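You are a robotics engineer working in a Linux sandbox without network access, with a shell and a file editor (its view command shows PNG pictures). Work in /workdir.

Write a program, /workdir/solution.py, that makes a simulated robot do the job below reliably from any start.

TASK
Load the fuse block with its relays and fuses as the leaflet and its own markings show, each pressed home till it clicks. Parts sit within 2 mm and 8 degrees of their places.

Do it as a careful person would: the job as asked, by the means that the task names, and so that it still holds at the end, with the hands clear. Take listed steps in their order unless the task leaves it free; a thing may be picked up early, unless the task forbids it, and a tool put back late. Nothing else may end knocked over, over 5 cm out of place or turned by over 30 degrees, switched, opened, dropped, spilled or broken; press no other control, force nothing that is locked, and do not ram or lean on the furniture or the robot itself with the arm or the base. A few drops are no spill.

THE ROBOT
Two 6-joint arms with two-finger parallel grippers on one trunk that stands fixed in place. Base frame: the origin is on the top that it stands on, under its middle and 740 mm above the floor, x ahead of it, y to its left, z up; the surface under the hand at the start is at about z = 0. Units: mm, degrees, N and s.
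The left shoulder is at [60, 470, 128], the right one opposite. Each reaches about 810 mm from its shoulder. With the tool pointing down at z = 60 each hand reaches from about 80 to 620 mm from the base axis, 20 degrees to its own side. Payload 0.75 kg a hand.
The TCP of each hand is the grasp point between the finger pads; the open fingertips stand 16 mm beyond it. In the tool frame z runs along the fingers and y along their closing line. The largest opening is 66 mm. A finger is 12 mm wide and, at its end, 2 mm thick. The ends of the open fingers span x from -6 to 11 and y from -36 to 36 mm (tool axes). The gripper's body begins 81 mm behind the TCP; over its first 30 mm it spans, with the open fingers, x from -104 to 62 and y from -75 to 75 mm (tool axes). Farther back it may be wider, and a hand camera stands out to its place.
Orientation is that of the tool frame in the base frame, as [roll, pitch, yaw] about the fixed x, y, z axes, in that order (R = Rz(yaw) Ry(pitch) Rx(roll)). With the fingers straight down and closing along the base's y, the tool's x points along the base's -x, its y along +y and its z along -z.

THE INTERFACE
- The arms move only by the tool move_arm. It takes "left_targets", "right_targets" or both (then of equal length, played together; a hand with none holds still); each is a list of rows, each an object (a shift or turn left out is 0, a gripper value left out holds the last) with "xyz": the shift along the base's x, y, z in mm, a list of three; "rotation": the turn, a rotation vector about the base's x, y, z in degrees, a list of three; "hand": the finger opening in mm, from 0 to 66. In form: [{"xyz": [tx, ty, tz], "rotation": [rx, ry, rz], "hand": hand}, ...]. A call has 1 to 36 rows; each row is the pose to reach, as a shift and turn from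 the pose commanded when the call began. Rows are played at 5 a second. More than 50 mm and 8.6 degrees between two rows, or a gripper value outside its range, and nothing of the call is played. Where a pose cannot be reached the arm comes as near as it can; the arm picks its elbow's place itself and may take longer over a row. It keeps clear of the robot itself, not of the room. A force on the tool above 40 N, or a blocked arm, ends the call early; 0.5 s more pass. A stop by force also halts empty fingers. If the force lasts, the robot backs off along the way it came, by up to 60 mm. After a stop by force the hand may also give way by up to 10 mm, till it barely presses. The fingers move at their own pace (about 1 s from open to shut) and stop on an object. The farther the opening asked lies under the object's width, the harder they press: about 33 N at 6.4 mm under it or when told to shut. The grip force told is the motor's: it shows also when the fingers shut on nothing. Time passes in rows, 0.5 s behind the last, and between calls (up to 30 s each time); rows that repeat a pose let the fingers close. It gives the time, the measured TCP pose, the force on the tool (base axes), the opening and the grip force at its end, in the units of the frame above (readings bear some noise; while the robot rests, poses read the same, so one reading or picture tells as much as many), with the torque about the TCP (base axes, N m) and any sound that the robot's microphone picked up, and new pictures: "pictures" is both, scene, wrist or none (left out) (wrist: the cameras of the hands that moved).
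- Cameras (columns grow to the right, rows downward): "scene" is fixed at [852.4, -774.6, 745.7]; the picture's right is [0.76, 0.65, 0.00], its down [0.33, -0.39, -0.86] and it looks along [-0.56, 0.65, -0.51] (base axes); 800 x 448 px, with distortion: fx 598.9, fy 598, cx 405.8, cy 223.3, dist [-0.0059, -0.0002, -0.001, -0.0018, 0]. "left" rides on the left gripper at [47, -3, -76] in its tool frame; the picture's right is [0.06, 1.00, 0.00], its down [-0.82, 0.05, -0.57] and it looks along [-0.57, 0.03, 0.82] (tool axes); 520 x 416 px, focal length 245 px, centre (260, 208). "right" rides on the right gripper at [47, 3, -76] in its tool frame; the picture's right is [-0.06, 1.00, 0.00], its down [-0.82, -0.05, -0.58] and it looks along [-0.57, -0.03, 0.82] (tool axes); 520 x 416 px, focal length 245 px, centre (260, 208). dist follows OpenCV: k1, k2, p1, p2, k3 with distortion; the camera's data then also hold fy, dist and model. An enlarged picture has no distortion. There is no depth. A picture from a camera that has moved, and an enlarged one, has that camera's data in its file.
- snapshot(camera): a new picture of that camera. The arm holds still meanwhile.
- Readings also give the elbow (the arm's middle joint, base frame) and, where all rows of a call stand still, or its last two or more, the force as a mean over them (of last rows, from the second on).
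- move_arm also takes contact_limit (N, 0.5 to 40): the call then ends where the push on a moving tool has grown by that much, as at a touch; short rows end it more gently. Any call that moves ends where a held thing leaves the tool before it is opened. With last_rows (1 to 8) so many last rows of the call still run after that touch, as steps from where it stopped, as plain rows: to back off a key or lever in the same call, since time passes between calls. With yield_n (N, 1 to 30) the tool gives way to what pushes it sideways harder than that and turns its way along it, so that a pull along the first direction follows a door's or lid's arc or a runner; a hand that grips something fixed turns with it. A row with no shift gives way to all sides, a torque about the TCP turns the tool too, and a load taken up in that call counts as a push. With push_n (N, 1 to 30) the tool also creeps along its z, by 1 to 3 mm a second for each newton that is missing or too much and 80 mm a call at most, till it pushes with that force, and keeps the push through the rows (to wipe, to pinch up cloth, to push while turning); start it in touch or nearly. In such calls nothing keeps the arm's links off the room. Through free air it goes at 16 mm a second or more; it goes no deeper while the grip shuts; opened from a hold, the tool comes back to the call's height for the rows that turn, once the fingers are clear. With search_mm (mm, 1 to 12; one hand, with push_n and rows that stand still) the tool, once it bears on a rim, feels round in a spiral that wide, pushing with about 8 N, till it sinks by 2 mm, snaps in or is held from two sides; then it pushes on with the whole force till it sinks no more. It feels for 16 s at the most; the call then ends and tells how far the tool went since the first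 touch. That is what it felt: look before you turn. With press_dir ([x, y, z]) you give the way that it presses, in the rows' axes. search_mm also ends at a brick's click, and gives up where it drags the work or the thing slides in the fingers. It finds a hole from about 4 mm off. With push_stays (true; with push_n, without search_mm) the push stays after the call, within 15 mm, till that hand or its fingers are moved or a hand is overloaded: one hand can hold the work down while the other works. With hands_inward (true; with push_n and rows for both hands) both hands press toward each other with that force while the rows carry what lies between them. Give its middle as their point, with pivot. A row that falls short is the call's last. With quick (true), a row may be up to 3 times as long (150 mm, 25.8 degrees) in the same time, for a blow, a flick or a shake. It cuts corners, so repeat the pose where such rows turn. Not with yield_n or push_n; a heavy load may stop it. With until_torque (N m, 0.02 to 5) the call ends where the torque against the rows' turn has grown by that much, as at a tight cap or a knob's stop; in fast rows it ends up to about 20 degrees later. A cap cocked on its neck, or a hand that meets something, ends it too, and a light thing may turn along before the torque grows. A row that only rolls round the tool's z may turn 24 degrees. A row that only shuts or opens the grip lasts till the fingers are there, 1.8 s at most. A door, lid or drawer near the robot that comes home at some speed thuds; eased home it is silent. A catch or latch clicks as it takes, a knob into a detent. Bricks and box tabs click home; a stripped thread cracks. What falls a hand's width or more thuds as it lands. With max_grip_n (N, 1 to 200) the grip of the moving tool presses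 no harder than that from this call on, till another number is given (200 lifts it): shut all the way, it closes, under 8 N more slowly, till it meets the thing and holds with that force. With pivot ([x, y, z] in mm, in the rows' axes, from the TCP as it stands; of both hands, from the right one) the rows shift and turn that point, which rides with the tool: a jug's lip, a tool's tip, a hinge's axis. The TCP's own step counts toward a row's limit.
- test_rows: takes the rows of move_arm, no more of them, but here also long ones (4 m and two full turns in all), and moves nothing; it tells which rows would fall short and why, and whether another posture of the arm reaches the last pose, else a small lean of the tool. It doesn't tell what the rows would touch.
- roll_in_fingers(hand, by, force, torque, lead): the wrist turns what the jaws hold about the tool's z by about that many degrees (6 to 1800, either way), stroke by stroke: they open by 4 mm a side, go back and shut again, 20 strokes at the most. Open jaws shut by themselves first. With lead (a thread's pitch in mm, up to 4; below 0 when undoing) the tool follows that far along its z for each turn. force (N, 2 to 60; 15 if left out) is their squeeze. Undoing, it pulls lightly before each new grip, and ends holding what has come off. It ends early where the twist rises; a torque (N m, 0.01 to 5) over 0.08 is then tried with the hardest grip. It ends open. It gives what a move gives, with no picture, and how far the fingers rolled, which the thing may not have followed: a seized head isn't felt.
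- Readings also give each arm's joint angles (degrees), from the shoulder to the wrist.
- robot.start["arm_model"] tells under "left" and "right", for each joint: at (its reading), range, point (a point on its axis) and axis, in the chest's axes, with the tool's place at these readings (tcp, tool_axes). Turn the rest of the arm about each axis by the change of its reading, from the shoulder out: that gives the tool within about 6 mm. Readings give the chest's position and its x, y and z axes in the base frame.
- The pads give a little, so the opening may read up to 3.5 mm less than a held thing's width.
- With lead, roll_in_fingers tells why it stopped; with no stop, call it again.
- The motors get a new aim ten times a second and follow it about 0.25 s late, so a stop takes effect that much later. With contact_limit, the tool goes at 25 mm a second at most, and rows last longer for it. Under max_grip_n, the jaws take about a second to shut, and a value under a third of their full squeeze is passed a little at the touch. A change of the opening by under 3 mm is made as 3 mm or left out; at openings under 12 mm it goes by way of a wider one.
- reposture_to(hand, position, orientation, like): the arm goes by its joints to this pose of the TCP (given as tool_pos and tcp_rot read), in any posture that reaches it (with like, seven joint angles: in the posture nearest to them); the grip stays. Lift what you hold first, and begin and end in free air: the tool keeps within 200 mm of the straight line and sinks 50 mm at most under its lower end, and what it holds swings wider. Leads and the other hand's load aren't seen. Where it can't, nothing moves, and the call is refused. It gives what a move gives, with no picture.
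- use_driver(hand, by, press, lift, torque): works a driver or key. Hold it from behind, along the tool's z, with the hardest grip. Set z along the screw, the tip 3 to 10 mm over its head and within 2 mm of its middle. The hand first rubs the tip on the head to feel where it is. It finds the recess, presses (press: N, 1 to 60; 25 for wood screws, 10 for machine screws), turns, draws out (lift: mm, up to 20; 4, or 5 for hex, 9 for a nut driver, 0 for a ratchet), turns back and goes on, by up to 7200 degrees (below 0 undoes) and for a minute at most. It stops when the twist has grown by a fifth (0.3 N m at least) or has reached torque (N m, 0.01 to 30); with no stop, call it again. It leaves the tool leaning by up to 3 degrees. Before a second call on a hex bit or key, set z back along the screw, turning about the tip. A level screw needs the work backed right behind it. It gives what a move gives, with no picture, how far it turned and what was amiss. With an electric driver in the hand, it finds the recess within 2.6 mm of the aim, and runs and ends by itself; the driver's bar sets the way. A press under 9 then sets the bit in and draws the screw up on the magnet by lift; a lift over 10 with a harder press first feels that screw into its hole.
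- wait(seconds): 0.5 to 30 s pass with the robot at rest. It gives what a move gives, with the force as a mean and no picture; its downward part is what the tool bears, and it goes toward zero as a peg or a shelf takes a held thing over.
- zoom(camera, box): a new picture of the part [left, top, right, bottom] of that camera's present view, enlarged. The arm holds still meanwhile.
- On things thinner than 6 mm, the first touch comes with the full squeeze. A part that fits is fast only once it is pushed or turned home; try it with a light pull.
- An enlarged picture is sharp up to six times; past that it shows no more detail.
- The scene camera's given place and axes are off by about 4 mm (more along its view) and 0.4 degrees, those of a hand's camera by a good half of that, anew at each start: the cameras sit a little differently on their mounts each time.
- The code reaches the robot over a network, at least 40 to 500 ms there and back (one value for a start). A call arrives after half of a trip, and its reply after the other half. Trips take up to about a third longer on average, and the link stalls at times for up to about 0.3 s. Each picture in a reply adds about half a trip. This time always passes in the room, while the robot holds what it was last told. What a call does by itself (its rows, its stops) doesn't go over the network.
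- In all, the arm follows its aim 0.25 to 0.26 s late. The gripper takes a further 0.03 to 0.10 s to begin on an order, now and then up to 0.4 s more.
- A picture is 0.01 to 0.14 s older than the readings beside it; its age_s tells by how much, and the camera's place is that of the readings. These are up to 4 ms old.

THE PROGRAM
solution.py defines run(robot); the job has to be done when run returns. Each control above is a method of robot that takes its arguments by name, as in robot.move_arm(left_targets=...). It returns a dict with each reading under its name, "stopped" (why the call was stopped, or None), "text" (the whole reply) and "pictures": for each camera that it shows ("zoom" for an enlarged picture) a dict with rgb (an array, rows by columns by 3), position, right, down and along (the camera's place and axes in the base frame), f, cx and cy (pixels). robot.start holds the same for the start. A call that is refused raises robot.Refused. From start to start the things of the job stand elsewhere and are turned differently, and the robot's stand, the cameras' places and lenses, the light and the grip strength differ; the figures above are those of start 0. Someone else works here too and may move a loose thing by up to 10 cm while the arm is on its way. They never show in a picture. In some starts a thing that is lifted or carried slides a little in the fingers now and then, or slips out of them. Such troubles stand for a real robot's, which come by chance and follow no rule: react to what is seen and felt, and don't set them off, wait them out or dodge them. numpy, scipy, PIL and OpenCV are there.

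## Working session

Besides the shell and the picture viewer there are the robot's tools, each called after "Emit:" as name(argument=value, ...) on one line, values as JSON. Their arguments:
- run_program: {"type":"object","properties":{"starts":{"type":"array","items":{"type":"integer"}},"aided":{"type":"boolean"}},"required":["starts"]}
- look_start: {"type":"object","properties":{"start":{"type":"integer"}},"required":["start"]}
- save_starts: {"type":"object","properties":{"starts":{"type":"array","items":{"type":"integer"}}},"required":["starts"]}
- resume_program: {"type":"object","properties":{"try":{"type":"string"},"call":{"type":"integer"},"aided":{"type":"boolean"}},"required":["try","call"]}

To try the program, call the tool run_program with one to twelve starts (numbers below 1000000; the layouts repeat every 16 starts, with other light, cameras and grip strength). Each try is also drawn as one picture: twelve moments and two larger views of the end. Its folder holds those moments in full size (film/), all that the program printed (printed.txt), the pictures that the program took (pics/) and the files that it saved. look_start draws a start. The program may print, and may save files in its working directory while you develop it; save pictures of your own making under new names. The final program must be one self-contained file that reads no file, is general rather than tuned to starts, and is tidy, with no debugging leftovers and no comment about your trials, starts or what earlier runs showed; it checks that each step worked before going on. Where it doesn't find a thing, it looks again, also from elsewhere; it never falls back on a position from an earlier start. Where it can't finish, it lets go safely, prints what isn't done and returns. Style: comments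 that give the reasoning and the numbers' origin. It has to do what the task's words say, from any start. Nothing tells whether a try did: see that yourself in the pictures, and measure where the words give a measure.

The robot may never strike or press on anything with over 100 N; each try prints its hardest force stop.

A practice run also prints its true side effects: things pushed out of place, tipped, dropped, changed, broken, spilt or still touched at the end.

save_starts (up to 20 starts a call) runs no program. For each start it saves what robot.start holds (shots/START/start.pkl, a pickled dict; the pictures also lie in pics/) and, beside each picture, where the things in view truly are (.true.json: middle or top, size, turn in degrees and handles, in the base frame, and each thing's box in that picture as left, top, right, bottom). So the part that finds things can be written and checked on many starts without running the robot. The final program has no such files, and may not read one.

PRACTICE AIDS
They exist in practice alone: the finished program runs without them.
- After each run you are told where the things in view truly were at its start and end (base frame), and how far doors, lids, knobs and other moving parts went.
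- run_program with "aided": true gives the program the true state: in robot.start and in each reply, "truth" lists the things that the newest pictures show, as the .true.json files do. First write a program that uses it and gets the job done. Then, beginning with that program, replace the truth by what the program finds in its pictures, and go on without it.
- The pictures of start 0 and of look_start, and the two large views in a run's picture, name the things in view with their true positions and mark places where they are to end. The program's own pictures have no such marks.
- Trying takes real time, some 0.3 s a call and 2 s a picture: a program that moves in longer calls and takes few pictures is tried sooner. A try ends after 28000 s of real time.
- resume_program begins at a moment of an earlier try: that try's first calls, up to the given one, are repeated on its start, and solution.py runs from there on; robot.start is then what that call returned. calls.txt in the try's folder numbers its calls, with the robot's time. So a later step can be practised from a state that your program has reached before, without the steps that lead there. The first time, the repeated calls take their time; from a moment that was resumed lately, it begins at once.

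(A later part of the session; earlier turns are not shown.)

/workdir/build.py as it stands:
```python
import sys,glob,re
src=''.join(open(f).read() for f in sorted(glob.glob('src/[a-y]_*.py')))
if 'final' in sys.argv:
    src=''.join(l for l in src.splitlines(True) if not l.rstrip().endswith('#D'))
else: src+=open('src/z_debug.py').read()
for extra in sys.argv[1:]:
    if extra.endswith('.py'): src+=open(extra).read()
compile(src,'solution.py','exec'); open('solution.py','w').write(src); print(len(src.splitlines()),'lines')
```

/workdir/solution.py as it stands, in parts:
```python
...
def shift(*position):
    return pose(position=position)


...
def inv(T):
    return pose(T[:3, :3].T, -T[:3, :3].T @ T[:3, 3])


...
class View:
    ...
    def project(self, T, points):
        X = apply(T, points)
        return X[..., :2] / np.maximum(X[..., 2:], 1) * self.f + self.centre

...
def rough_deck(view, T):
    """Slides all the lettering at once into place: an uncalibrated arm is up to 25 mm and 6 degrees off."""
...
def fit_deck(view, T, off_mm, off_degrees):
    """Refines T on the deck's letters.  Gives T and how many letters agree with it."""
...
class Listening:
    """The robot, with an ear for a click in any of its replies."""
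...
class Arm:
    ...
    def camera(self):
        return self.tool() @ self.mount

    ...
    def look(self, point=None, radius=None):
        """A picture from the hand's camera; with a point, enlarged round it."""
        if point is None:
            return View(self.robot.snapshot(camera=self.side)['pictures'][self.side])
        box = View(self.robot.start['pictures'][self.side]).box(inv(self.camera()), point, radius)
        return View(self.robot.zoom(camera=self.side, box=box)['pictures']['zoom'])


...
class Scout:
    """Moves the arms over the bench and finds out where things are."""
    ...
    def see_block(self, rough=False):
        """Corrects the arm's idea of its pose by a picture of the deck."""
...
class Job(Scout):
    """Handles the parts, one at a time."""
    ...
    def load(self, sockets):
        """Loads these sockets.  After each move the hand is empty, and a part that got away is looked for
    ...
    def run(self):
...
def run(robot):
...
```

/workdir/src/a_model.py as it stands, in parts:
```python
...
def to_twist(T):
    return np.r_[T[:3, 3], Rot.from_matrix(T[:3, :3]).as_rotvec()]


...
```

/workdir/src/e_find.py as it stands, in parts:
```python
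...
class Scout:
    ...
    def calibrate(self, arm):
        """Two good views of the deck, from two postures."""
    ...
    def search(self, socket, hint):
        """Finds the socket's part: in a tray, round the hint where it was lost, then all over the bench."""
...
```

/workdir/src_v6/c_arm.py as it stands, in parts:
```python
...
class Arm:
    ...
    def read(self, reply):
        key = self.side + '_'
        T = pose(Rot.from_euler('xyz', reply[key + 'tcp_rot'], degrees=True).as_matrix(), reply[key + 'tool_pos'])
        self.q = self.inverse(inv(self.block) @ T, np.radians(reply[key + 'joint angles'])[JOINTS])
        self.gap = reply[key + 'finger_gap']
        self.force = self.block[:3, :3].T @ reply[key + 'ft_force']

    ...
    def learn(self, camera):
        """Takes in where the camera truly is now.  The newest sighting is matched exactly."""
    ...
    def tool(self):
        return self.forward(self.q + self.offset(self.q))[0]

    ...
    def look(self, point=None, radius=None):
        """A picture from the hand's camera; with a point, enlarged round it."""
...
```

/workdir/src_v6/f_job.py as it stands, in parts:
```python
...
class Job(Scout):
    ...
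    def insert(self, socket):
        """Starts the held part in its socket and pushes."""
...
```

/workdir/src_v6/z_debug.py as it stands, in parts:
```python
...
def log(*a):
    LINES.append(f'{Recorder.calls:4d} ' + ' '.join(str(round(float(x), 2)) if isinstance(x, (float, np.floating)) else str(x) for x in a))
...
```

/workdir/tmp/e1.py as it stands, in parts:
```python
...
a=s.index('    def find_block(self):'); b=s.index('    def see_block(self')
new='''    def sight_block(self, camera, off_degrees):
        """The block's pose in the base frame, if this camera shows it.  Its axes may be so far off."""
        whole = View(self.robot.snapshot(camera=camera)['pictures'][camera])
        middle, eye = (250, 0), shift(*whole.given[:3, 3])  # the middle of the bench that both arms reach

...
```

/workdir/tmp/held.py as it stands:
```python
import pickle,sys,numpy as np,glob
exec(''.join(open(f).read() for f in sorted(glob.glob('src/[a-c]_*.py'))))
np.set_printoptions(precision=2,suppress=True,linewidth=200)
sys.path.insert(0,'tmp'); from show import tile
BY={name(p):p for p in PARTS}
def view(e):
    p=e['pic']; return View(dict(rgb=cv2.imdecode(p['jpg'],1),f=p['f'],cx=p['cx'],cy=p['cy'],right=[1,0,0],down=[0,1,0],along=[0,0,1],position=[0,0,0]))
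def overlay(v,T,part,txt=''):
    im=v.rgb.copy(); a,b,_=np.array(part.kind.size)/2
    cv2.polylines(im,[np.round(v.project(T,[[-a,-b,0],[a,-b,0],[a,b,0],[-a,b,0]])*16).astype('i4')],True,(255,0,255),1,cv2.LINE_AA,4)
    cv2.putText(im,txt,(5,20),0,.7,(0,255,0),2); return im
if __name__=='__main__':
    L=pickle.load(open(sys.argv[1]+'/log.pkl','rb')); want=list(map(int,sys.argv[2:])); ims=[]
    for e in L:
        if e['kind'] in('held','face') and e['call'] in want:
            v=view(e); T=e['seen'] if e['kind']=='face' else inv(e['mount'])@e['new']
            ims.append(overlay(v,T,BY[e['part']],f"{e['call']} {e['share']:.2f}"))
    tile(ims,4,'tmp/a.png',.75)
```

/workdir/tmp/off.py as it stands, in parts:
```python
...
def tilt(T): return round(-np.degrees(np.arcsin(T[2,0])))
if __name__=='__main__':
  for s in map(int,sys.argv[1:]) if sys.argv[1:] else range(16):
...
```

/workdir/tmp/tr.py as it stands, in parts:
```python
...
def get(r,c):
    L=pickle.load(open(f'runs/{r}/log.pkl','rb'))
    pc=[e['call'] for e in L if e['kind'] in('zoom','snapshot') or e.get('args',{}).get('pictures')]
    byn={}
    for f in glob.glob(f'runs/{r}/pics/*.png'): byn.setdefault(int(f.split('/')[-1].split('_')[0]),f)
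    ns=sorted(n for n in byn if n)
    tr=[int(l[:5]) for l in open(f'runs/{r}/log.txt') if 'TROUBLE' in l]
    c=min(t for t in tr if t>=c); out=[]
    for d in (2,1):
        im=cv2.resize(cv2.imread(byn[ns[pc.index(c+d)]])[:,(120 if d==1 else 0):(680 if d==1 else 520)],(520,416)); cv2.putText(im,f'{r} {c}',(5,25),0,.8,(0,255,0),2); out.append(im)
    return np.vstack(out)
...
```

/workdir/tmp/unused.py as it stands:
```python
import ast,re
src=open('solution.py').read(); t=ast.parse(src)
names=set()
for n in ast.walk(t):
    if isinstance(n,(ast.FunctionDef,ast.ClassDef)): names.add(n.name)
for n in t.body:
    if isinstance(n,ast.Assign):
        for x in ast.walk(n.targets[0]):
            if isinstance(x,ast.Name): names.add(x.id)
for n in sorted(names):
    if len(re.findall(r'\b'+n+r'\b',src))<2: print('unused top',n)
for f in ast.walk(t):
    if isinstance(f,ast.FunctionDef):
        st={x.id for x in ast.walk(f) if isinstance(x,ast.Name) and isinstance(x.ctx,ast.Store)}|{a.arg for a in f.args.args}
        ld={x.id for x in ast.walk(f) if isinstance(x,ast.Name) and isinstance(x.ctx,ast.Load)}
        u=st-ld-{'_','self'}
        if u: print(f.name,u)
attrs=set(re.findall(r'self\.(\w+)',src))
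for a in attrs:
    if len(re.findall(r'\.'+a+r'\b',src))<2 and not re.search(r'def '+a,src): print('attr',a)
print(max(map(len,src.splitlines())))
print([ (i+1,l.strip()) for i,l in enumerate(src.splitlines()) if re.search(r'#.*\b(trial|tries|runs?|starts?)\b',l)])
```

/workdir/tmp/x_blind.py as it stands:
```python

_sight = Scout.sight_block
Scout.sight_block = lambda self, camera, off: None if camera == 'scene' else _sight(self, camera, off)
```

```bash
cd /workdir; grep -n "START" runs/036_start65/log.txt | head; sed -n 1,110p runs/036_start65/log.txt | cut -c1-220
```

```text
18:  54 stock brown cube relay START [-220.33   86.5    40.2 ] [101.  70.  49.]
23:  56 == brown cube relay START right lean 8.0 goal [93.  50.  73.3  0.   0.   0. ]
88: 135 == brown cube relay START right lean 8.0 goal [93.  50.  73.3  0.   0.   0. ]
164: 224 == brown cube relay START right lean 8.0 goal [93.  50.  73.3  0.   0.   0. ]
234: 307 == brown cube relay START right lean 8.0 goal [93.  50.  73.3  0.   0.   0. ]
301: 391 == brown cube relay START right lean 8.0 goal [93.  50.  73.3  0.   0.   0. ]
1090:1415 == brown cube relay START right lean 0.0 goal [-220.67   36.17   40.2     0.      0.      0.  ]
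1106:1445 == brown cube relay START left lean 30.0 goal [93.  50.  73.3  0.   0.   0. ]
1125:1474   result brown cube relay START clicked True proud 1.21
  25 confirm left 45
  27   deck 41 [ 0.27 -0.8   0.33] [ 2.77 -0.82  0.54]
  29   deck 39 [-0.38  1.67  0.31] [ 0.16 -0.2   0.02]
  36   deck 40 [ -8.63 -11.23  -6.9 ] [0.47 2.56 6.16]
  38   deck 39 [-0.32 -2.22  0.03] [ 0.22 -0.03 -0.1 ]
  46 stock blue cartridge fuse 20 [ 223.   -100.33   37.1 ] [ 67.  97. 159.]
  46 stock red maxi fuse 50 [223.   21.   36.1] [177.  45.  43.]
  46 stock green cartridge fuse 40 [223.   -19.33  37.1 ] [ 55. 121.  67.]
  46 stock blue maxi fuse 60 [277.33  61.33  36.1 ] [ 51.  94. 171.]
  46 stock red cartridge fuse 50 [277.67 -19.33  37.1 ] [160.  50.  48.]
  46 stock pink cartridge fuse 30 [223.   -59.67  37.1 ] [189. 108. 131.]
  46 stock orange maxi fuse 40 [223.    61.33  36.1 ] [197.  98.  35.]
  46 stock pink cartridge fuse 30 [277.67 -59.67  37.1 ] [191. 110. 134.]
  46 stock yellow maxi fuse 20 [277.33  21.    36.1 ] [216. 174.  27.]
  46 stock yellow cartridge fuse 60 [ 277.33 -100.33   37.1 ] [194. 159.  50.]
  54 stock blue cube relay MAIN [-220.67   36.17   40.2 ] [ 53.  90. 159.]
  54 stock black cube relay FAN [-275.    36.5   40.2] [46. 47. 46.]
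  54 stock brown cube relay START [-220.33   86.5    40.2 ] [101.  70.  49.]
  54 stock green micro relay FOG [-276.    -63.63   40.2 ] [ 59. 125.  73.]
  54 stock black micro relay WIPE [-275.33  -13.63   40.2 ] [44. 45. 44.]
  54 stock grey cube relay PUMP [-274.67   86.83   40.2 ] [119. 124. 124.]
  54 stock white micro relay HORN [-221.33  -13.97   40.2 ] [177. 178. 168.]
  56 == brown cube relay START right lean 8.0 goal [93.  50.  73.3  0.   0.   0. ]
  59   part 0.96 [-215.09   85.48   42.58] [-0.7  -0.83 -0.86]
  59   grip miss [-4.94  1.18 33.  ]
  61   part 0.95 [-215.08   85.44   42.11] [-0.67 -1.   -0.8 ]
  61   grip miss [-0.53  0.5  24.59]
  63   part 0.95 [-215.62   85.76   42.09] [-0.54 -0.85 -0.8 ]
  63   grip miss [ 0.8  -0.17 -0.18]
  67   move miss [-0.27 -0.24 -5.02] [ 0.03 -0.25 -0.47 -0.01  0.38 -0.02] [0 1 0 1 1 0]
  68   no deck 0
  69   held 0.95 [ 0.14 -1.32  0.54] [ 0.06 -1.02 -0.12] 
  69   hover [ 0.32 -1.5  39.22] [ 0.1  -0.68 -0.18]
  70   move miss [-0.72 -0.43 -5.61] [ 0.1  -0.11 -0.84 -0.15  0.72  0.45] [1 1 1 0 0 0]
  71   no deck 0
  72   held 0.95 [-0.03  0.    0.02] [ 0.04  0.09 -0.02] 
  72   hover [-0.94 -0.33 12.41] [0.16 0.32 0.32]
  74   no deck 0
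  75   held 0.95 [-0.02  0.    0.03] [-0.04 -0.03 -0.02] 
  75   hover [-0.76  0.37  2.05] [0.02 0.4  0.29]
  76   ! stopped in row 1 (right hand): it sank and bears again, or is held from two sides [reset] ['the right tool went since the first touch: [3.8, -3.7, -1.2]'] [-1.88  0.95 -1.2 ] 26.8
  79   no deck 0
  80   held 0.95 [-0.44  0.05  0.61] [-0.15 -2.18 -0.06] 
  80   no click, tips 0.98 [-1.78 -3.26  2.14] [-0.39 -1.35 -0.1 ]
  82   no deck 0
  83   held 0.95 [ 0.07  0.   -0.08] [-0.01 -0.12 -0.01] 
  83   hover [-1.81 -1.42  3.98] [-0.6  -1.35 -0.14]
  85   no deck 0
  86   held 0.95 [ 0.    0.   -0.01] [ 0.03  0.01 -0.  ] 
  86   hover [-0.19  0.81  2.71] [ 0.2  -0.01  0.38]
  87   !  ['the right tool went since the first touch: [-0.1, 3.1, -0.3]'] [-2.36  1.56  6.8 ] 26.8
  90   no deck 0
  91   held 0.95 [-0.01  0.02  0.18] [-0.1   0.05 -0.15] 
  91   no click, tips 1.96 [0.88 1.73 4.3 ] [-0.    0.14  0.11]
  93   no deck 0
  94   held 0.95 [ 0.05  0.   -0.08] [ 0.01 -0.13 -0.02] 
  94   hover [1.29 2.95 3.64] [-0.09  0.13  0.18]
  96   no deck 0
  97   held 0.95 [-0.06 -0.    0.08] [-0.03  0.09 -0.01] 
  97   hover [0.55 0.59 5.23] [-0.09  0.32  0.17]
  98   !  ['the right tool went since the first touch: [0.6, 0.9, -0.2]'] [-6.1  -0.05  3.5 ] 26.8
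 101   no deck 0
 102   held 0.95 [0.09 0.   0.09] [ 0.01  1.57 -0.01] 
 102   no click, tips 1.83 [-0.99 -0.34  2.4 ] [ 0.08  1.58 -0.11]
 104   no deck 0
 105   held 0.95 [ 0.    0.   -0.01] [-0.01 -0.    0.  ] 
 105   hover [-0.71 -0.6   9.38] [ 0.16  1.47 -0.1 ]
 107   no deck 0
 108   held 0.95 [-0.02 -0.    0.02] [-0.03  0.05 -0.  ] 
 108   hover [-0.06  1.16  4.02] [0.09 0.22 0.05]
 110   no deck 0
 111   held 0.95 [ 0.02 -0.   -0.03] [-0.   -0.04  0.  ] 
 111   hover [0.06 0.06 3.76] [ 0.08 -0.02  0.05]
 112   !  ['the right tool went since the first touch: [-0.7, 3.3, -0.1]'] [-8.55  2.11  8.3 ] 26.8
 115   no deck 0
 116   held 0.95 [ 0.28 -0.   -0.16] [ 0.01  2.41 -0.01] 
 116   no click, tips 1.85 [-0.48 -1.38  2.43] [-0.11  2.42 -0.29]
 117 TROUBLE its blades did not find the slots
 123   pocket 0.91 [ 6.   -3.98]
 125   held 0.95 [-0.02 -0.    0.  ] [0.07 0.05 0.05] 
 125   hover [ 0.25  0.05 28.98] [-0.06 -0.29  0.3 ]
 127   held 0.95 [-0.03 -0.    0.03] [ 0.    0.02 -0.01] 
 127   hover [ 1.97 -0.24 19.14] [ 0.13 -0.19 -0.27]
 129   held 0.95 [ 0.03  0.   -0.03] [ 0.01 -0.01  0.01] 
 129   hover [0.92 0.1  4.31] [ 0.08 -0.09  0.23]
 130   ! stopped in row 1 (right hand): it sank and bears again, or is held from two sides [reset] ['the right tool went since the first touch: [-3.5, -2.8, -3.8]'] [ 0.37 -1.11  5.3 ] 26.8
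 131   stood [ -1.05   4.19 -13.89]
 135 == brown cube relay START right lean 8.0 goal [93.  50.  73.3  0.   0.   0. ]
 139   part 0.95 [-215.73   86.27   42.28] [-0.54 -0.89 -0.88]
 139   grip miss [-0.92 -0.3  33.76]
 141   part 0.95 [-215.47   86.37   41.99] [-0.68 -1.02 -0.78]
 141   grip miss [ 0.46 -0.42 24.28]
 143   part 0.95 [-216.18   86.92   42.31] [-0.5  -0.95 -0.75]
 143   grip miss [ 0.4  -0.21 -0.49]
 147   move miss [-0.82 -0.55 -6.61] [ 0.09 -0.29 -0.68 -0.08  0.44 -0.19] [0 1 0 1 1 0]
 148   no deck 0
 149   held 0.95 [ 0.06 -1.17  0.5 ] [-0.18 -1.05  0.41] 
 149   hover [-0.41 -1.74 37.9 ] [-0.02 -0.52  0.12]
 150   move miss [-0.97  0.76 -5.63] [-0.06 -0.16 -0.76 -0.03  0.53 -0.01] [1 1 1 0 0 1]
 151   no deck 0
 152   held 0.95 [ 0.01  0.   -0.  ] [-0.06 -0.04 -0.04] 
 152   hover [-1.17  0.77 12.36] [0.01 0.34 0.01]
 154   no deck 0
 155   held 0.95 [-0.02 -0.01  0.03] [ 0.   -0.04 -0.03] 
 155   hover [ 0.12 -0.87  2.  ] [0.15 0.49 0.1 ]
 156   !  ['the right tool went since the first touch: [0.3, 3.6, -0.6]'] [-1.98  0.95  9.5 ] 26.8
 159   no deck 0
 160   held 0.95 [-0.28 -0.05  0.53] [ 0.04 -1.06 -0.38] 
 160   no click, tips 1.31 [-0.46 -0.21  2.01] [ 0.26 -0.78 -0.36]
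 162   no deck 0
```

```bash
cd /workdir && python tmp/dr.py 'runs/036*' | cut -c1-250; grep -n "in the way" -B14 -A3 runs/036_start21/log.txt | cut -c1-220
```

```text
036_start21
  yellow cartridge 60 576SOCK !something is in the 618pocket 645SOCK OK 
036_start65
  brown cube START 56SOCK !its blades did not 135SOCK !its blades did not 224SOCK !its blades did not 307SOCK !its blades did not 391SOCK ... +4 OK
  blue cube MAIN 471SOCK !its blades did not 545SOCK !its blades did not 625SOCK !its blades did not 711SOCK !its blades did not 797SOCK ... +3 OK
  blue cartridge 20 1239SOCK !it is not where 1251SOCK OK 
408- 567   deck 13 [-0.06  0.15 -0.23] [-0.08 -0.    0.02]
409- 568   held 0.93 [-0.05 -0.   -0.09] [0.04 0.12 0.01] 
410- 568   hover [0.34 0.95 3.86] [-0.1   0.28  0.29]
411- 569   ! stopped in row 1 (right hand): it sank and bears again, or is held from two sides [reset] ['the right tool went since the first touch: [-0.1, -0.1, -6.2]', 'heard: snap'] [-0.6   0.84  4.7 ] 10.9
412- 573   deck 19 [0.07 0.41 0.5 ] [-0.09  0.01 -0.05]
413- 574   part 0.95 [-31.58 -48.96  61.74] [-0.74  0.29  0.21]
414- 574   result red cartridge fuse 50 clicked True proud 0.44
415- 576 == yellow cartridge fuse 60 right lean 0.0 goal [ -8.  -49.   61.3   0.    0.    0. ]
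416- 580   part 0.92 [276.19 -82.55  38.16] [-0.51  0.08  0.41]
417- 580   grip miss [ 1.21  3.32 34.41]
418- 582   part 0.92 [276.58 -82.51  38.25] [-0.52  0.23  0.48]
419- 582   grip miss [-0.8   0.54 24.45]
420- 583   !  ["right hand out of reach, approached as far as the arm can: row 6 (row 6: the arm would meet the robot's body; short by 6.0 mm and 0.0 degrees)"] [-0.51  0.04  2.6 ] 31.7
421- 584   move miss [-0.8   0.24  6.  ] [-0.3   0.89  0.84  0.08 -1.79 -0.69] [0 1 1 1 0 0]
422: 584 TROUBLE something is in the way of the fingers
423- 586 SEARCH yellow cartridge fuse 60 [275.78 -82.27  46.15]
424- 590 stock yellow cartridge fuse 60 [275.33 -83.    37.1 ] [188. 149.  34.]
425- 591   test right hand would fall short: row 3, 4 (row 3: the arm would meet the robot's body; short by 34.0 mm and 1.0 degrees; no clear posture reaches the last pose from here; it does with the tool turned by [-20.
```

```bash
cd /workdir && for d in runs/030* runs/033* runs/036*; do echo $d $(grep -c "no deck" $d/log.txt) $(grep -c "  deck" $d/log.txt); done; cat runs/030*/log.txt | grep "  deck" | awk '{print $3}' | sort -n | uniq -c | head -12; grep -n "def see_block" -A16 src/e_find.py; grep -n "see_block" src/*.py
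```

```text
runs/030_start48 1 84
runs/030_start49 0 87
runs/030_start50 0 92
runs/030_start51 4 97
runs/030_start52 0 91
runs/030_start53 0 84
runs/030_start54 0 86
runs/030_start55 130 231
runs/030_start57 0 97
runs/030_start59 0 83
runs/030_start61 1 84
runs/030_start63 0 87
runs/033_start0 7 91
runs/033_start4 17 109
runs/033_start6 48 139
runs/033_start9 47 122
runs/036_start21 0 86
runs/036_start65 145 85
     11 2
     43 3
     79 4
     69 5
     43 6
     41 7
     44 8
     33 9
     64 10
     83 11
     72 12
     84 13
96:    def see_block(self, rough=False):
97-        """Corrects the arm's idea of its pose by a picture of the deck."""
98-        arm = self.arm
99-        view, T = arm.look(), inv(arm.camera())
100-        T, letters = fit_deck(view, rough_deck(view, T), 15, 4) if rough else fit_deck(view, T, 3, .7)
101-        if letters < (10 if rough else 2):
102-            log('  no deck', letters)  #D
103-            return False
104-        old = arm.tool()  #D
105-        arm.learn(inv(T))
106-        log('  deck', letters, (arm.tool() - old)[:3, 3], np.degrees(to_twist(arm.tool() @ inv(old))[3:]))  #D
107-        return True
108-
109-    def calibrate(self, arm):
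110-        """Two good views of the deck, from two postures."""
111-        side, good = np.sign(arm.shoulder()[0]), 0
112-        for u, v, distance in ((50, -15, 210), (80, -15, 170), (20, -30, 200), (60, -45, 190), (90, 0, 220), (0, 0, 180)):
src/e_find.py:96:    def see_block(self, rough=False):
src/e_find.py:113:            good += self.overlook((side * u, v, DECK), distance, [arm]) and self.see_block(rough=True)
src/e_find.py:211:                    self.see_block(rough=True)
src/f_job.py:101:                self.see_block()
src/f_job.py:142:            self.see_block()
src/f_job.py:162:            self.see_block()
src/f_job.py:171:            self.see_block()
```

```bash
cd /workdir && python - <<'E'
import re,glob,numpy as np
v=[]
for f in sorted(glob.glob('runs/030*/log.txt')):
    if 'start55' in f: continue
    L=open(f).read().split('\n'); started=False
    for l in L:
        if '==' in l: started=True
        m=re.search(r'  deck (\d+) \[([^\]]*)\]',l)
        if m and started: v.append((round(float(np.linalg.norm(np.array(m.group(2).split(),float))),1),f[5:16],l))
for x in sorted(v)[-12:]: print(x)
E
grep -n "no deck" -B2 -A6 runs/030_start51/log.txt | cut -c1-200 | head -70; ls runs/036_start65/pics | head -40; cat tmp/pics.py
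```

```text
(1.6, '030_start59', '  54   deck 5 [-0.63  1.44 -0.37] [0.13 0.14 0.29]')
(1.8, '030_start52', ' 436   deck 13 [ 0.33 -1.11 -1.4 ] [-0.1  -0.26  0.17]')
(1.8, '030_start53', '  60   deck 4 [-0.64  0.95 -1.44] [0.07 0.17 0.16]')
(2.0, '030_start53', '  65   deck 4 [ 0.73 -0.8   1.64] [-0.07 -0.21 -0.07]')
(2.0, '030_start53', ' 167   deck 5 [ 0.57 -1.82 -0.5 ] [-0.16 -0.06  0.33]')
(2.0, '030_start54', '  56   deck 5 [ 1.89  0.35 -0.52] [ 0.08  0.1  -0.24]')
(2.3, '030_start51', ' 457   deck 10 [ 1.43 -0.1  -1.77] [ 0.02 -0.32 -0.12]')
(2.3, '030_start57', ' 528   deck 14 [ 2.06  0.63 -0.78] [-0.08 -0.16  0.09]')
(2.6, '030_start61', ' 445   deck 11 [-1.5   1.09  1.86] [ 0.26  0.49 -0.18]')
(3.2, '030_start49', '  54   deck 5 [-2.67  1.55 -0.8 ] [0.14 0.39 0.43]')
(3.2, '030_start50', '  55   deck 5 [-1.85 -1.99 -1.65] [-0.23  0.39  0.13]')
(3.6, '030_start53', ' 451   deck 13 [-1.07  1.36  3.14] [ 0.14  0.09 -0.22]')
122- 168   held 0.93 [-0.15 -2.99  0.53] [-0.09  0.12  0.23] 
123- 168   hover [-1.2  -3.63 42.56] [-0.09  0.93  0.33]
124: 170   no deck 1
125- 171   held 0.93 [ 0.06 -0.   -0.09] [ 0.03 -0.08  0.01] 
126- 171   hover [-0.66  0.3  16.81] [-0.02  0.2  -0.28]
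127: 173   no deck 1
128- 174   held 0.93 [ 0.05 -0.01 -0.1 ] [ 0.04 -0.11 -0.02] 
129- 174   hover [ 0.28 -1.1   3.95] [ 0.07  0.08 -0.5 ]
130: 176   no deck 1
131- 177   held 0.93 [ 0.03 -0.   -0.05] [-0.02 -0.09  0.01] 
132- 177   hover [-0.01  0.22  7.4 ] [-0.13 -0.74  0.31]
133- 179   deck 2 [ 0.04 -0.03 -0.08] [ 0.01 -0.02 -0.15]
134- 180   held 0.93 [ 0.04  0.   -0.06] [ 0.07  0.01 -0.03] 
135- 180   hover [-1.07 -1.3   4.05] [ 0.02 -0.15 -0.27]
136: 182   no deck 1
137- 183   held 0.93 [ 0.01 -0.   -0.01] [ 0.02 -0.    0.01] 
138- 183   hover [-0.87 -0.56  3.53] [ 0.03 -0.06 -0.06]
139- 184   ! stopped in row 1 (right hand): it sank and bears again, or is held from two sides [reset] ['the right tool went since the first touch: [-0.3, -1.5, -6.1]'] [1.79 0.24 3.4 ] 26.8
140- 187   deck 2 [0.1 0.1 0.4] [-0.   -0.04  0.04]
141- 188   held 0.93 [-0.   -0.05  0.14] [0.04 0.27 0.04] 
142- 188   no click, tips -5.97 [ 0.68  0.24 -5.54] [-0.17 -0.04  0.33]
000_left.json
000_left.png
000_right.json
000_right.png
000_scene.json
000_scene.png
032_left.json
032_left.png
033_zoom.json
033_zoom.png
034_zoom.json
034_zoom.png
037_left.json
037_left.png
039_left.json
039_left.png
049_right.json
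049_right.png
052_right.json
052_right.png
061_zoom.json
061_zoom.png
062_zoom.json
062_zoom.png
072_zoom.json
072_zoom.png
073_zoom.json
073_zoom.png
079_zoom.json
079_zoom.png
081_zoom.json
081_zoom.png
083_zoom.json
083_zoom.png
090_right.json
090_right.png
091_zoom.json
091_zoom.png
093_right.json
093_right.png
"""pics.py RUN a b [cols] : tiles all kept pictures between calls a and b"""
import sys; sys.path.insert(0,'tmp')
exec(open('tmp/held.py').read().split("if __name__")[0])
L=pickle.load(open(sys.argv[1]+'/log.pkl','rb')); a,b=int(sys.argv[2]),int(sys.argv[3]); ims=[]
for e in L:
    if 'pic' in e and a<=e['call']<=b:
        v=view(e)
        if e['kind'] in('held','face','orbit') and e['share']>0:
            T=e['seen'] if e['kind']!='held' else inv(e['mount'])@e['new']
            ims.append(overlay(v,T,BY[e['part']],f"{e['kind']} {e['call']} {e['share']:.2f}"))
        else:
            im=v.rgb.copy(); cv2.putText(im,f"{e['kind']} {e['call']}",(5,20),0,.7,(0,255,0),2); ims.append(im)
n=int(sys.argv[4]) if len(sys.argv)>4 else 4
tile(ims,n,'tmp/a.png',2.4/n)
```

```bash
cd /workdir && cat > tmp/replay.py <<'E'
"""Replays a dev run; collects (view, T) of each see_block."""
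import sys,json,glob,pickle,importlib.util,os,numpy as np,cv2
def replay(run,upto=10**9):
    spec=importlib.util.spec_from_file_location('m',run+'/solution.py'); m=importlib.util.module_from_spec(spec); sys.modules['m']=m; spec.loader.exec_module(m)
    class U(pickle.Unpickler):
        def find_class(s,mod,n):
            try: return super().find_class(mod,n)
            except Exception: return getattr(m,n)
    L=U(open(run+'/log.pkl','rb')).load()
    calls=iter([e for e in L if 'args' in e]); pics=iter(sorted((p for p in glob.glob(run+'/pics/*.png') if '/000_' not in p),key=lambda p:int(os.path.basename(p).split('_')[0])))
    class Done(Exception): pass
    class R:
        start=L[0]['r']
        class Refused(Exception): pass
        n=0
        def __getattr__(s,name):
            def call(**k):
                e=next(calls); assert e['kind']==name,(e['kind'],name,e['call'])
                R.n=e['call']
                if R.n>upto: raise Done
                r=dict(e['r'])
                if name in('snapshot','zoom'):
                    p=next(pics); j=json.load(open(p[:-4]+'.json')); j['rgb']=cv2.imread(p)[...,::-1].copy()
                    r['pictures']={'zoom' if name=='zoom' else k['camera']:j}
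                return r
            return call
    out=[]; sb=m.Scout.see_block
    def see(self,rough=False):
        T=m.inv(self.arm.camera()); lk=self.arm.look; got=[]
        self.arm.look=lambda *a:(got.append(lk(*a)),got[-1])[1]
        try: ok=sb(self,rough)
        finally: del self.arm.look
        out.append(dict(call=R.n,view=got[0],T=T,ok=ok,rough=rough,after=m.inv(self.arm.camera()))); return ok
    m.Scout.see_block=see
    try: m.Job(m.Listening(R())).run()
    except Done: pass
    except AssertionError as e: print('diverged',e)
    return m,out
if __name__=='__main__':
    m,out=replay(sys.argv[1],int(sys.argv[2])); ims=[]
    import time
    for o in out:
        if o['rough']: continue
        v,T=o['view'],o['T']; t=time.time()
        T2,n=m.fit_deck(v,m.rough_deck(v,T),15,4); t1=time.time()-t
        g=sorted(((m.fit_deck(v,T@m.shift(a,b,0),3,.7),a,b) for a in(-10,0,10) for b in (-10,0,10)),key=lambda f:-f[0][1])
        print(o['call'],o['ok'],'rough',n,(m.inv(T2)-m.inv(T))[:3,3],round(t1,2),'grid',[(f[0][1],(m.inv(f[0][0])-m.inv(T))[:3,3].round(1).tolist()) for f in g[:3]])
        im=v.rgb[...,::-1].copy()
        for _,u,w in m.LABELS: cv2.circle(im,tuple(v.project(T,(u,w,m.DECK)).astype(int).tolist()),3,(0,0,255),-1)
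        ims.append(im)
    cv2.imwrite('tmp/a.png',np.hstack(ims[:3]))
E
python tmp/replay.py runs/036_start65 95
```

```text
68 False rough 6 [-7.92 12.87 -0.5 ] 0.8 grid [(6, [-8.2, 12.1, -0.4]), (0, [10.0, 10.0, 0.0]), (0, [10.0, 0.0, 0.0])]
71 False rough 5 [-8.14 12.28 -1.43] 0.81 grid [(5, [-8.1, 11.6, -1.2]), (0, [10.0, 10.0, -0.0]), (0, [10.0, 0.0, -0.0])]
74 False rough 4 [-8.15 12.28 -0.72] 0.91 grid [(4, [-7.9, 11.9, -0.4]), (0, [10.0, 10.0, -0.0]), (0, [10.0, 0.0, 0.0])]
79 False rough 3 [-7.07 12.7  -0.79] 0.9 grid [(3, [-7.5, 12.0, -0.9]), (0, [10.0, 10.0, 0.0]), (0, [10.0, 0.0, 0.0])]
82 False rough 3 [-6.86 12.72 -0.49] 0.92 grid [(3, [-7.7, 11.9, -0.7]), (0, [10.0, 10.0, -0.0]), (0, [10.0, 0.0, -0.0])]
85 False rough 4 [-8.88 12.28 -1.32] 1.1 grid [(4, [-8.1, 12.0, -0.7]), (0, [10.0, 10.0, -0.0]), (0, [10.0, -0.0, -0.0])]
90 False rough 4 [-8.12 12.68 -0.63] 0.81 grid [(4, [-8.2, 12.1, -0.5]), (0, [10.0, 10.0, 0.0]), (0, [10.0, -0.0, -0.0])]
93 False rough 4 [-9.08 12.62 -0.96] 0.85 grid [(4, [-8.4, 12.2, -0.4]), (0, [10.0, 10.0, 0.0]), (0, [10.0, 0.0, -0.0])]
```

View /workdir/tmp/a.png

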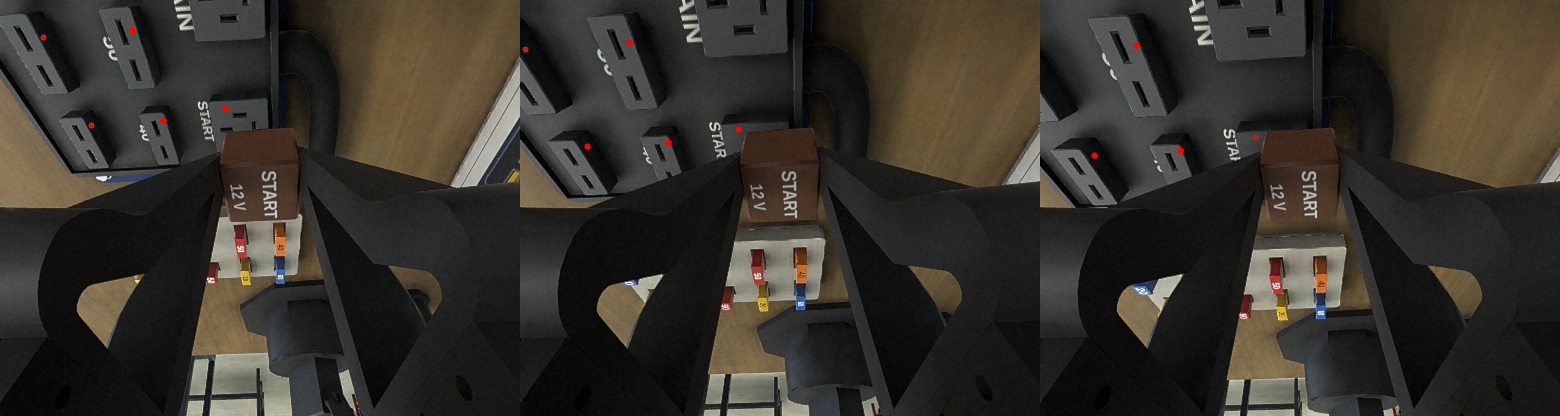

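```bash
cd /workdir && cat > tmp/fl.py <<'E'
import sys; sys.path.insert(0,'tmp')
from replay import *
for run in sys.argv[1:]:
    m,out=replay(run); n=bad=0
    for o in out:
        if o['rough']: continue
        v,T=o['view'],o['after']; n+=1
        for a in(-10,0,10):
            for b in(-10,0,10):
                T2,l=m.fit_deck(v,T@m.shift(a,b,0),3,.7); d=(m.inv(T2)-m.inv(T))[:3,3]
                if l>=2 and np.linalg.norm(d)>3: bad+=1; print(run,o['call'],o['ok'],a,b,l,d)
    print(run,n,'pictures',bad,'false locks')
E
(timeout 550 python tmp/fl.py runs/036_start21 > tmp/fl1.txt 2>&1 &); timeout 550 python tmp/fl.py runs/030_start51 2>&1 | tail -20; sleep 15; tail -20 tmp/fl1.txt
```

```text
runs/030_start51 629 True -10 10 2 [  5.02 -12.52  -3.06]
runs/030_start51 629 True 0 10 2 [  1.89 -12.53  -3.59]
runs/030_start51 97 pictures 2 false locks
yellow cartridge fuse 60: something is in the way of the fingers
runs/036_start21 688 True -10 10 2 [  5.67 -12.39  -2.93]
runs/036_start21 688 True 0 10 2 [  2.51 -12.4   -3.5 ]
runs/036_start21 82 pictures 2 false locks
```

```bash
cd /workdir && python - <<'E'
s=open('src/e_find.py').read()
a=s.index('    def see_block(self'); b=s.index('    def calibrate(self')
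new='''    def see_block(self, rough=False):
        """Corrects the arm's idea of its pose by a picture of the deck, and tells whether it could."""
        arm = self.arm
        view, T = arm.look(), inv(arm.camera())
        aside = [T @ shift(u, v, 0) for u in (-10, 0, 10) for v in (-10, 0, 10) if u or v]
        # Guesses, and how many letters have to agree; from a guess that lies aside, two may do so by chance.
        rounds = [([rough_deck(view, T)], 10)] if rough else [([T], 2), (aside, 3)]
        off = (15, 4) if rough else (3, .7)
        for guesses, least in rounds:
            T, letters = max((fit_deck(view, guess, *off) for guess in guesses), key=lambda fit: fit[1])
            if letters >= least:
                old = arm.tool()  #D
                arm.learn(inv(T))
                log('  deck', letters, (arm.tool() - old)[:3, 3], np.degrees(to_twist(arm.tool() @ inv(old))[3:]), least)  #D
                return True
        log('  no deck', letters)  #D
        return False

'''
open('src/e_find.py','w').write(s[:a]+new+s[b:])
E
python build.py tmp/x_blind.py
```

```text
1688 lines
```

Emit:
run_program(starts=[65], aided=true)

```text
start 65: the program ran to its end; ended at 1093 s after 620 calls; force stops 0; side effects: none; picture: runs/037_start65/film.png
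truly, at the start (base frame, mm): black cube relay middle [117.0, -260.0, 22.0], turned 87.0 degrees; grey cube relay middle [68.0, -257.0, 22.0], turned 87.0 degrees; blue cube relay middle [120.0, -206.0, 22.0], turned 87.0 degrees; brown cube relay middle [70.0, -203.0, 22.0], turned 87.0 degrees; white micro relay middle [170.0, -208.0, 22.0], turned 87.0 degrees; green micro relay middle [217.0, -265.0, 22.0], turned 87.0 degrees; black micro relay middle [167.0, -262.0, 22.0], turned 87.0 degrees; red maxi fuse middle [130.0, 241.0, 20.0], turned 87.0 degrees; orange maxi fuse middle [90.0, 243.0, 20.0], turned 87.0 degrees; yellow maxi fuse middle [133.0, 294.0, 20.0], turned 87.0 degrees; blue maxi fuse middle [93.0, 297.0, 20.0], turned 87.0 degrees; pink cartridge fuse middle [210.0, 236.0, 24.0], turned 87.0 degrees; green cartridge fuse middle [170.0, 238.0, 24.0], turned 87.0 degrees; blue cartridge fuse middle [249.0, 234.0, 24.0], turned 87.0 degrees; red cartridge fuse middle [173.0, 292.0, 24.0], turned 87.0 degrees; yellow cartridge fuse middle [252.0, 288.0, 24.0], turned 87.0 degrees
truly, at the end (base frame, mm): black cube relay middle [98.0, -74.0, 55.0], turned 87.0 degrees; grey cube relay middle [102.0, -13.0, 55.0], turned 87.0 degrees; blue cube relay middle [105.0, 50.0, 55.0], turned 87.0 degrees; brown cube relay middle [109.0, 112.0, 55.0], turned 87.0 degrees; white micro relay middle [149.0, -80.0, 55.0], turned 87.0 degrees; green micro relay middle [152.0, -33.0, 55.0], turned 87.0 degrees; black micro relay middle [155.0, 16.0, 55.0], turned 87.0 degrees; red maxi fuse middle [157.0, 66.0, 53.0], turned 87.0 degrees; orange maxi fuse middle [160.0, 114.0, 53.0], turned 87.0 degrees; yellow maxi fuse middle [208.0, 111.0, 53.0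], turned 87.0 degrees; blue maxi fuse middle [205.0, 63.0, 53.0], turned 87.0 degrees; pink cartridge fuse middle [203.0, 29.0, 48.0], turned 87.0 degrees; green cartridge fuse middle [198.0, -67.0, 48.0], turned 87.0 degrees; blue cartridge fuse middle [199.0, -43.0, 48.0], turned 87.0 degrees; red cartridge fuse middle [201.0, -19.0, 49.0], turned 87.0 degrees; yellow cartridge fuse middle [202.0, 5.0, 48.0], turned 87.0 degrees
```

```bash
cd /workdir && cp -r src src_v7 && python build.py final && python tmp/unused.py && grep -c "#D\|_sight\b" solution.py; md5sum solution.py
```

```text
1622 lines
unused top __getattr__
129
[]
0
7c41a43610f3f2f5aab3a2c3b8362df0  solution.py
```

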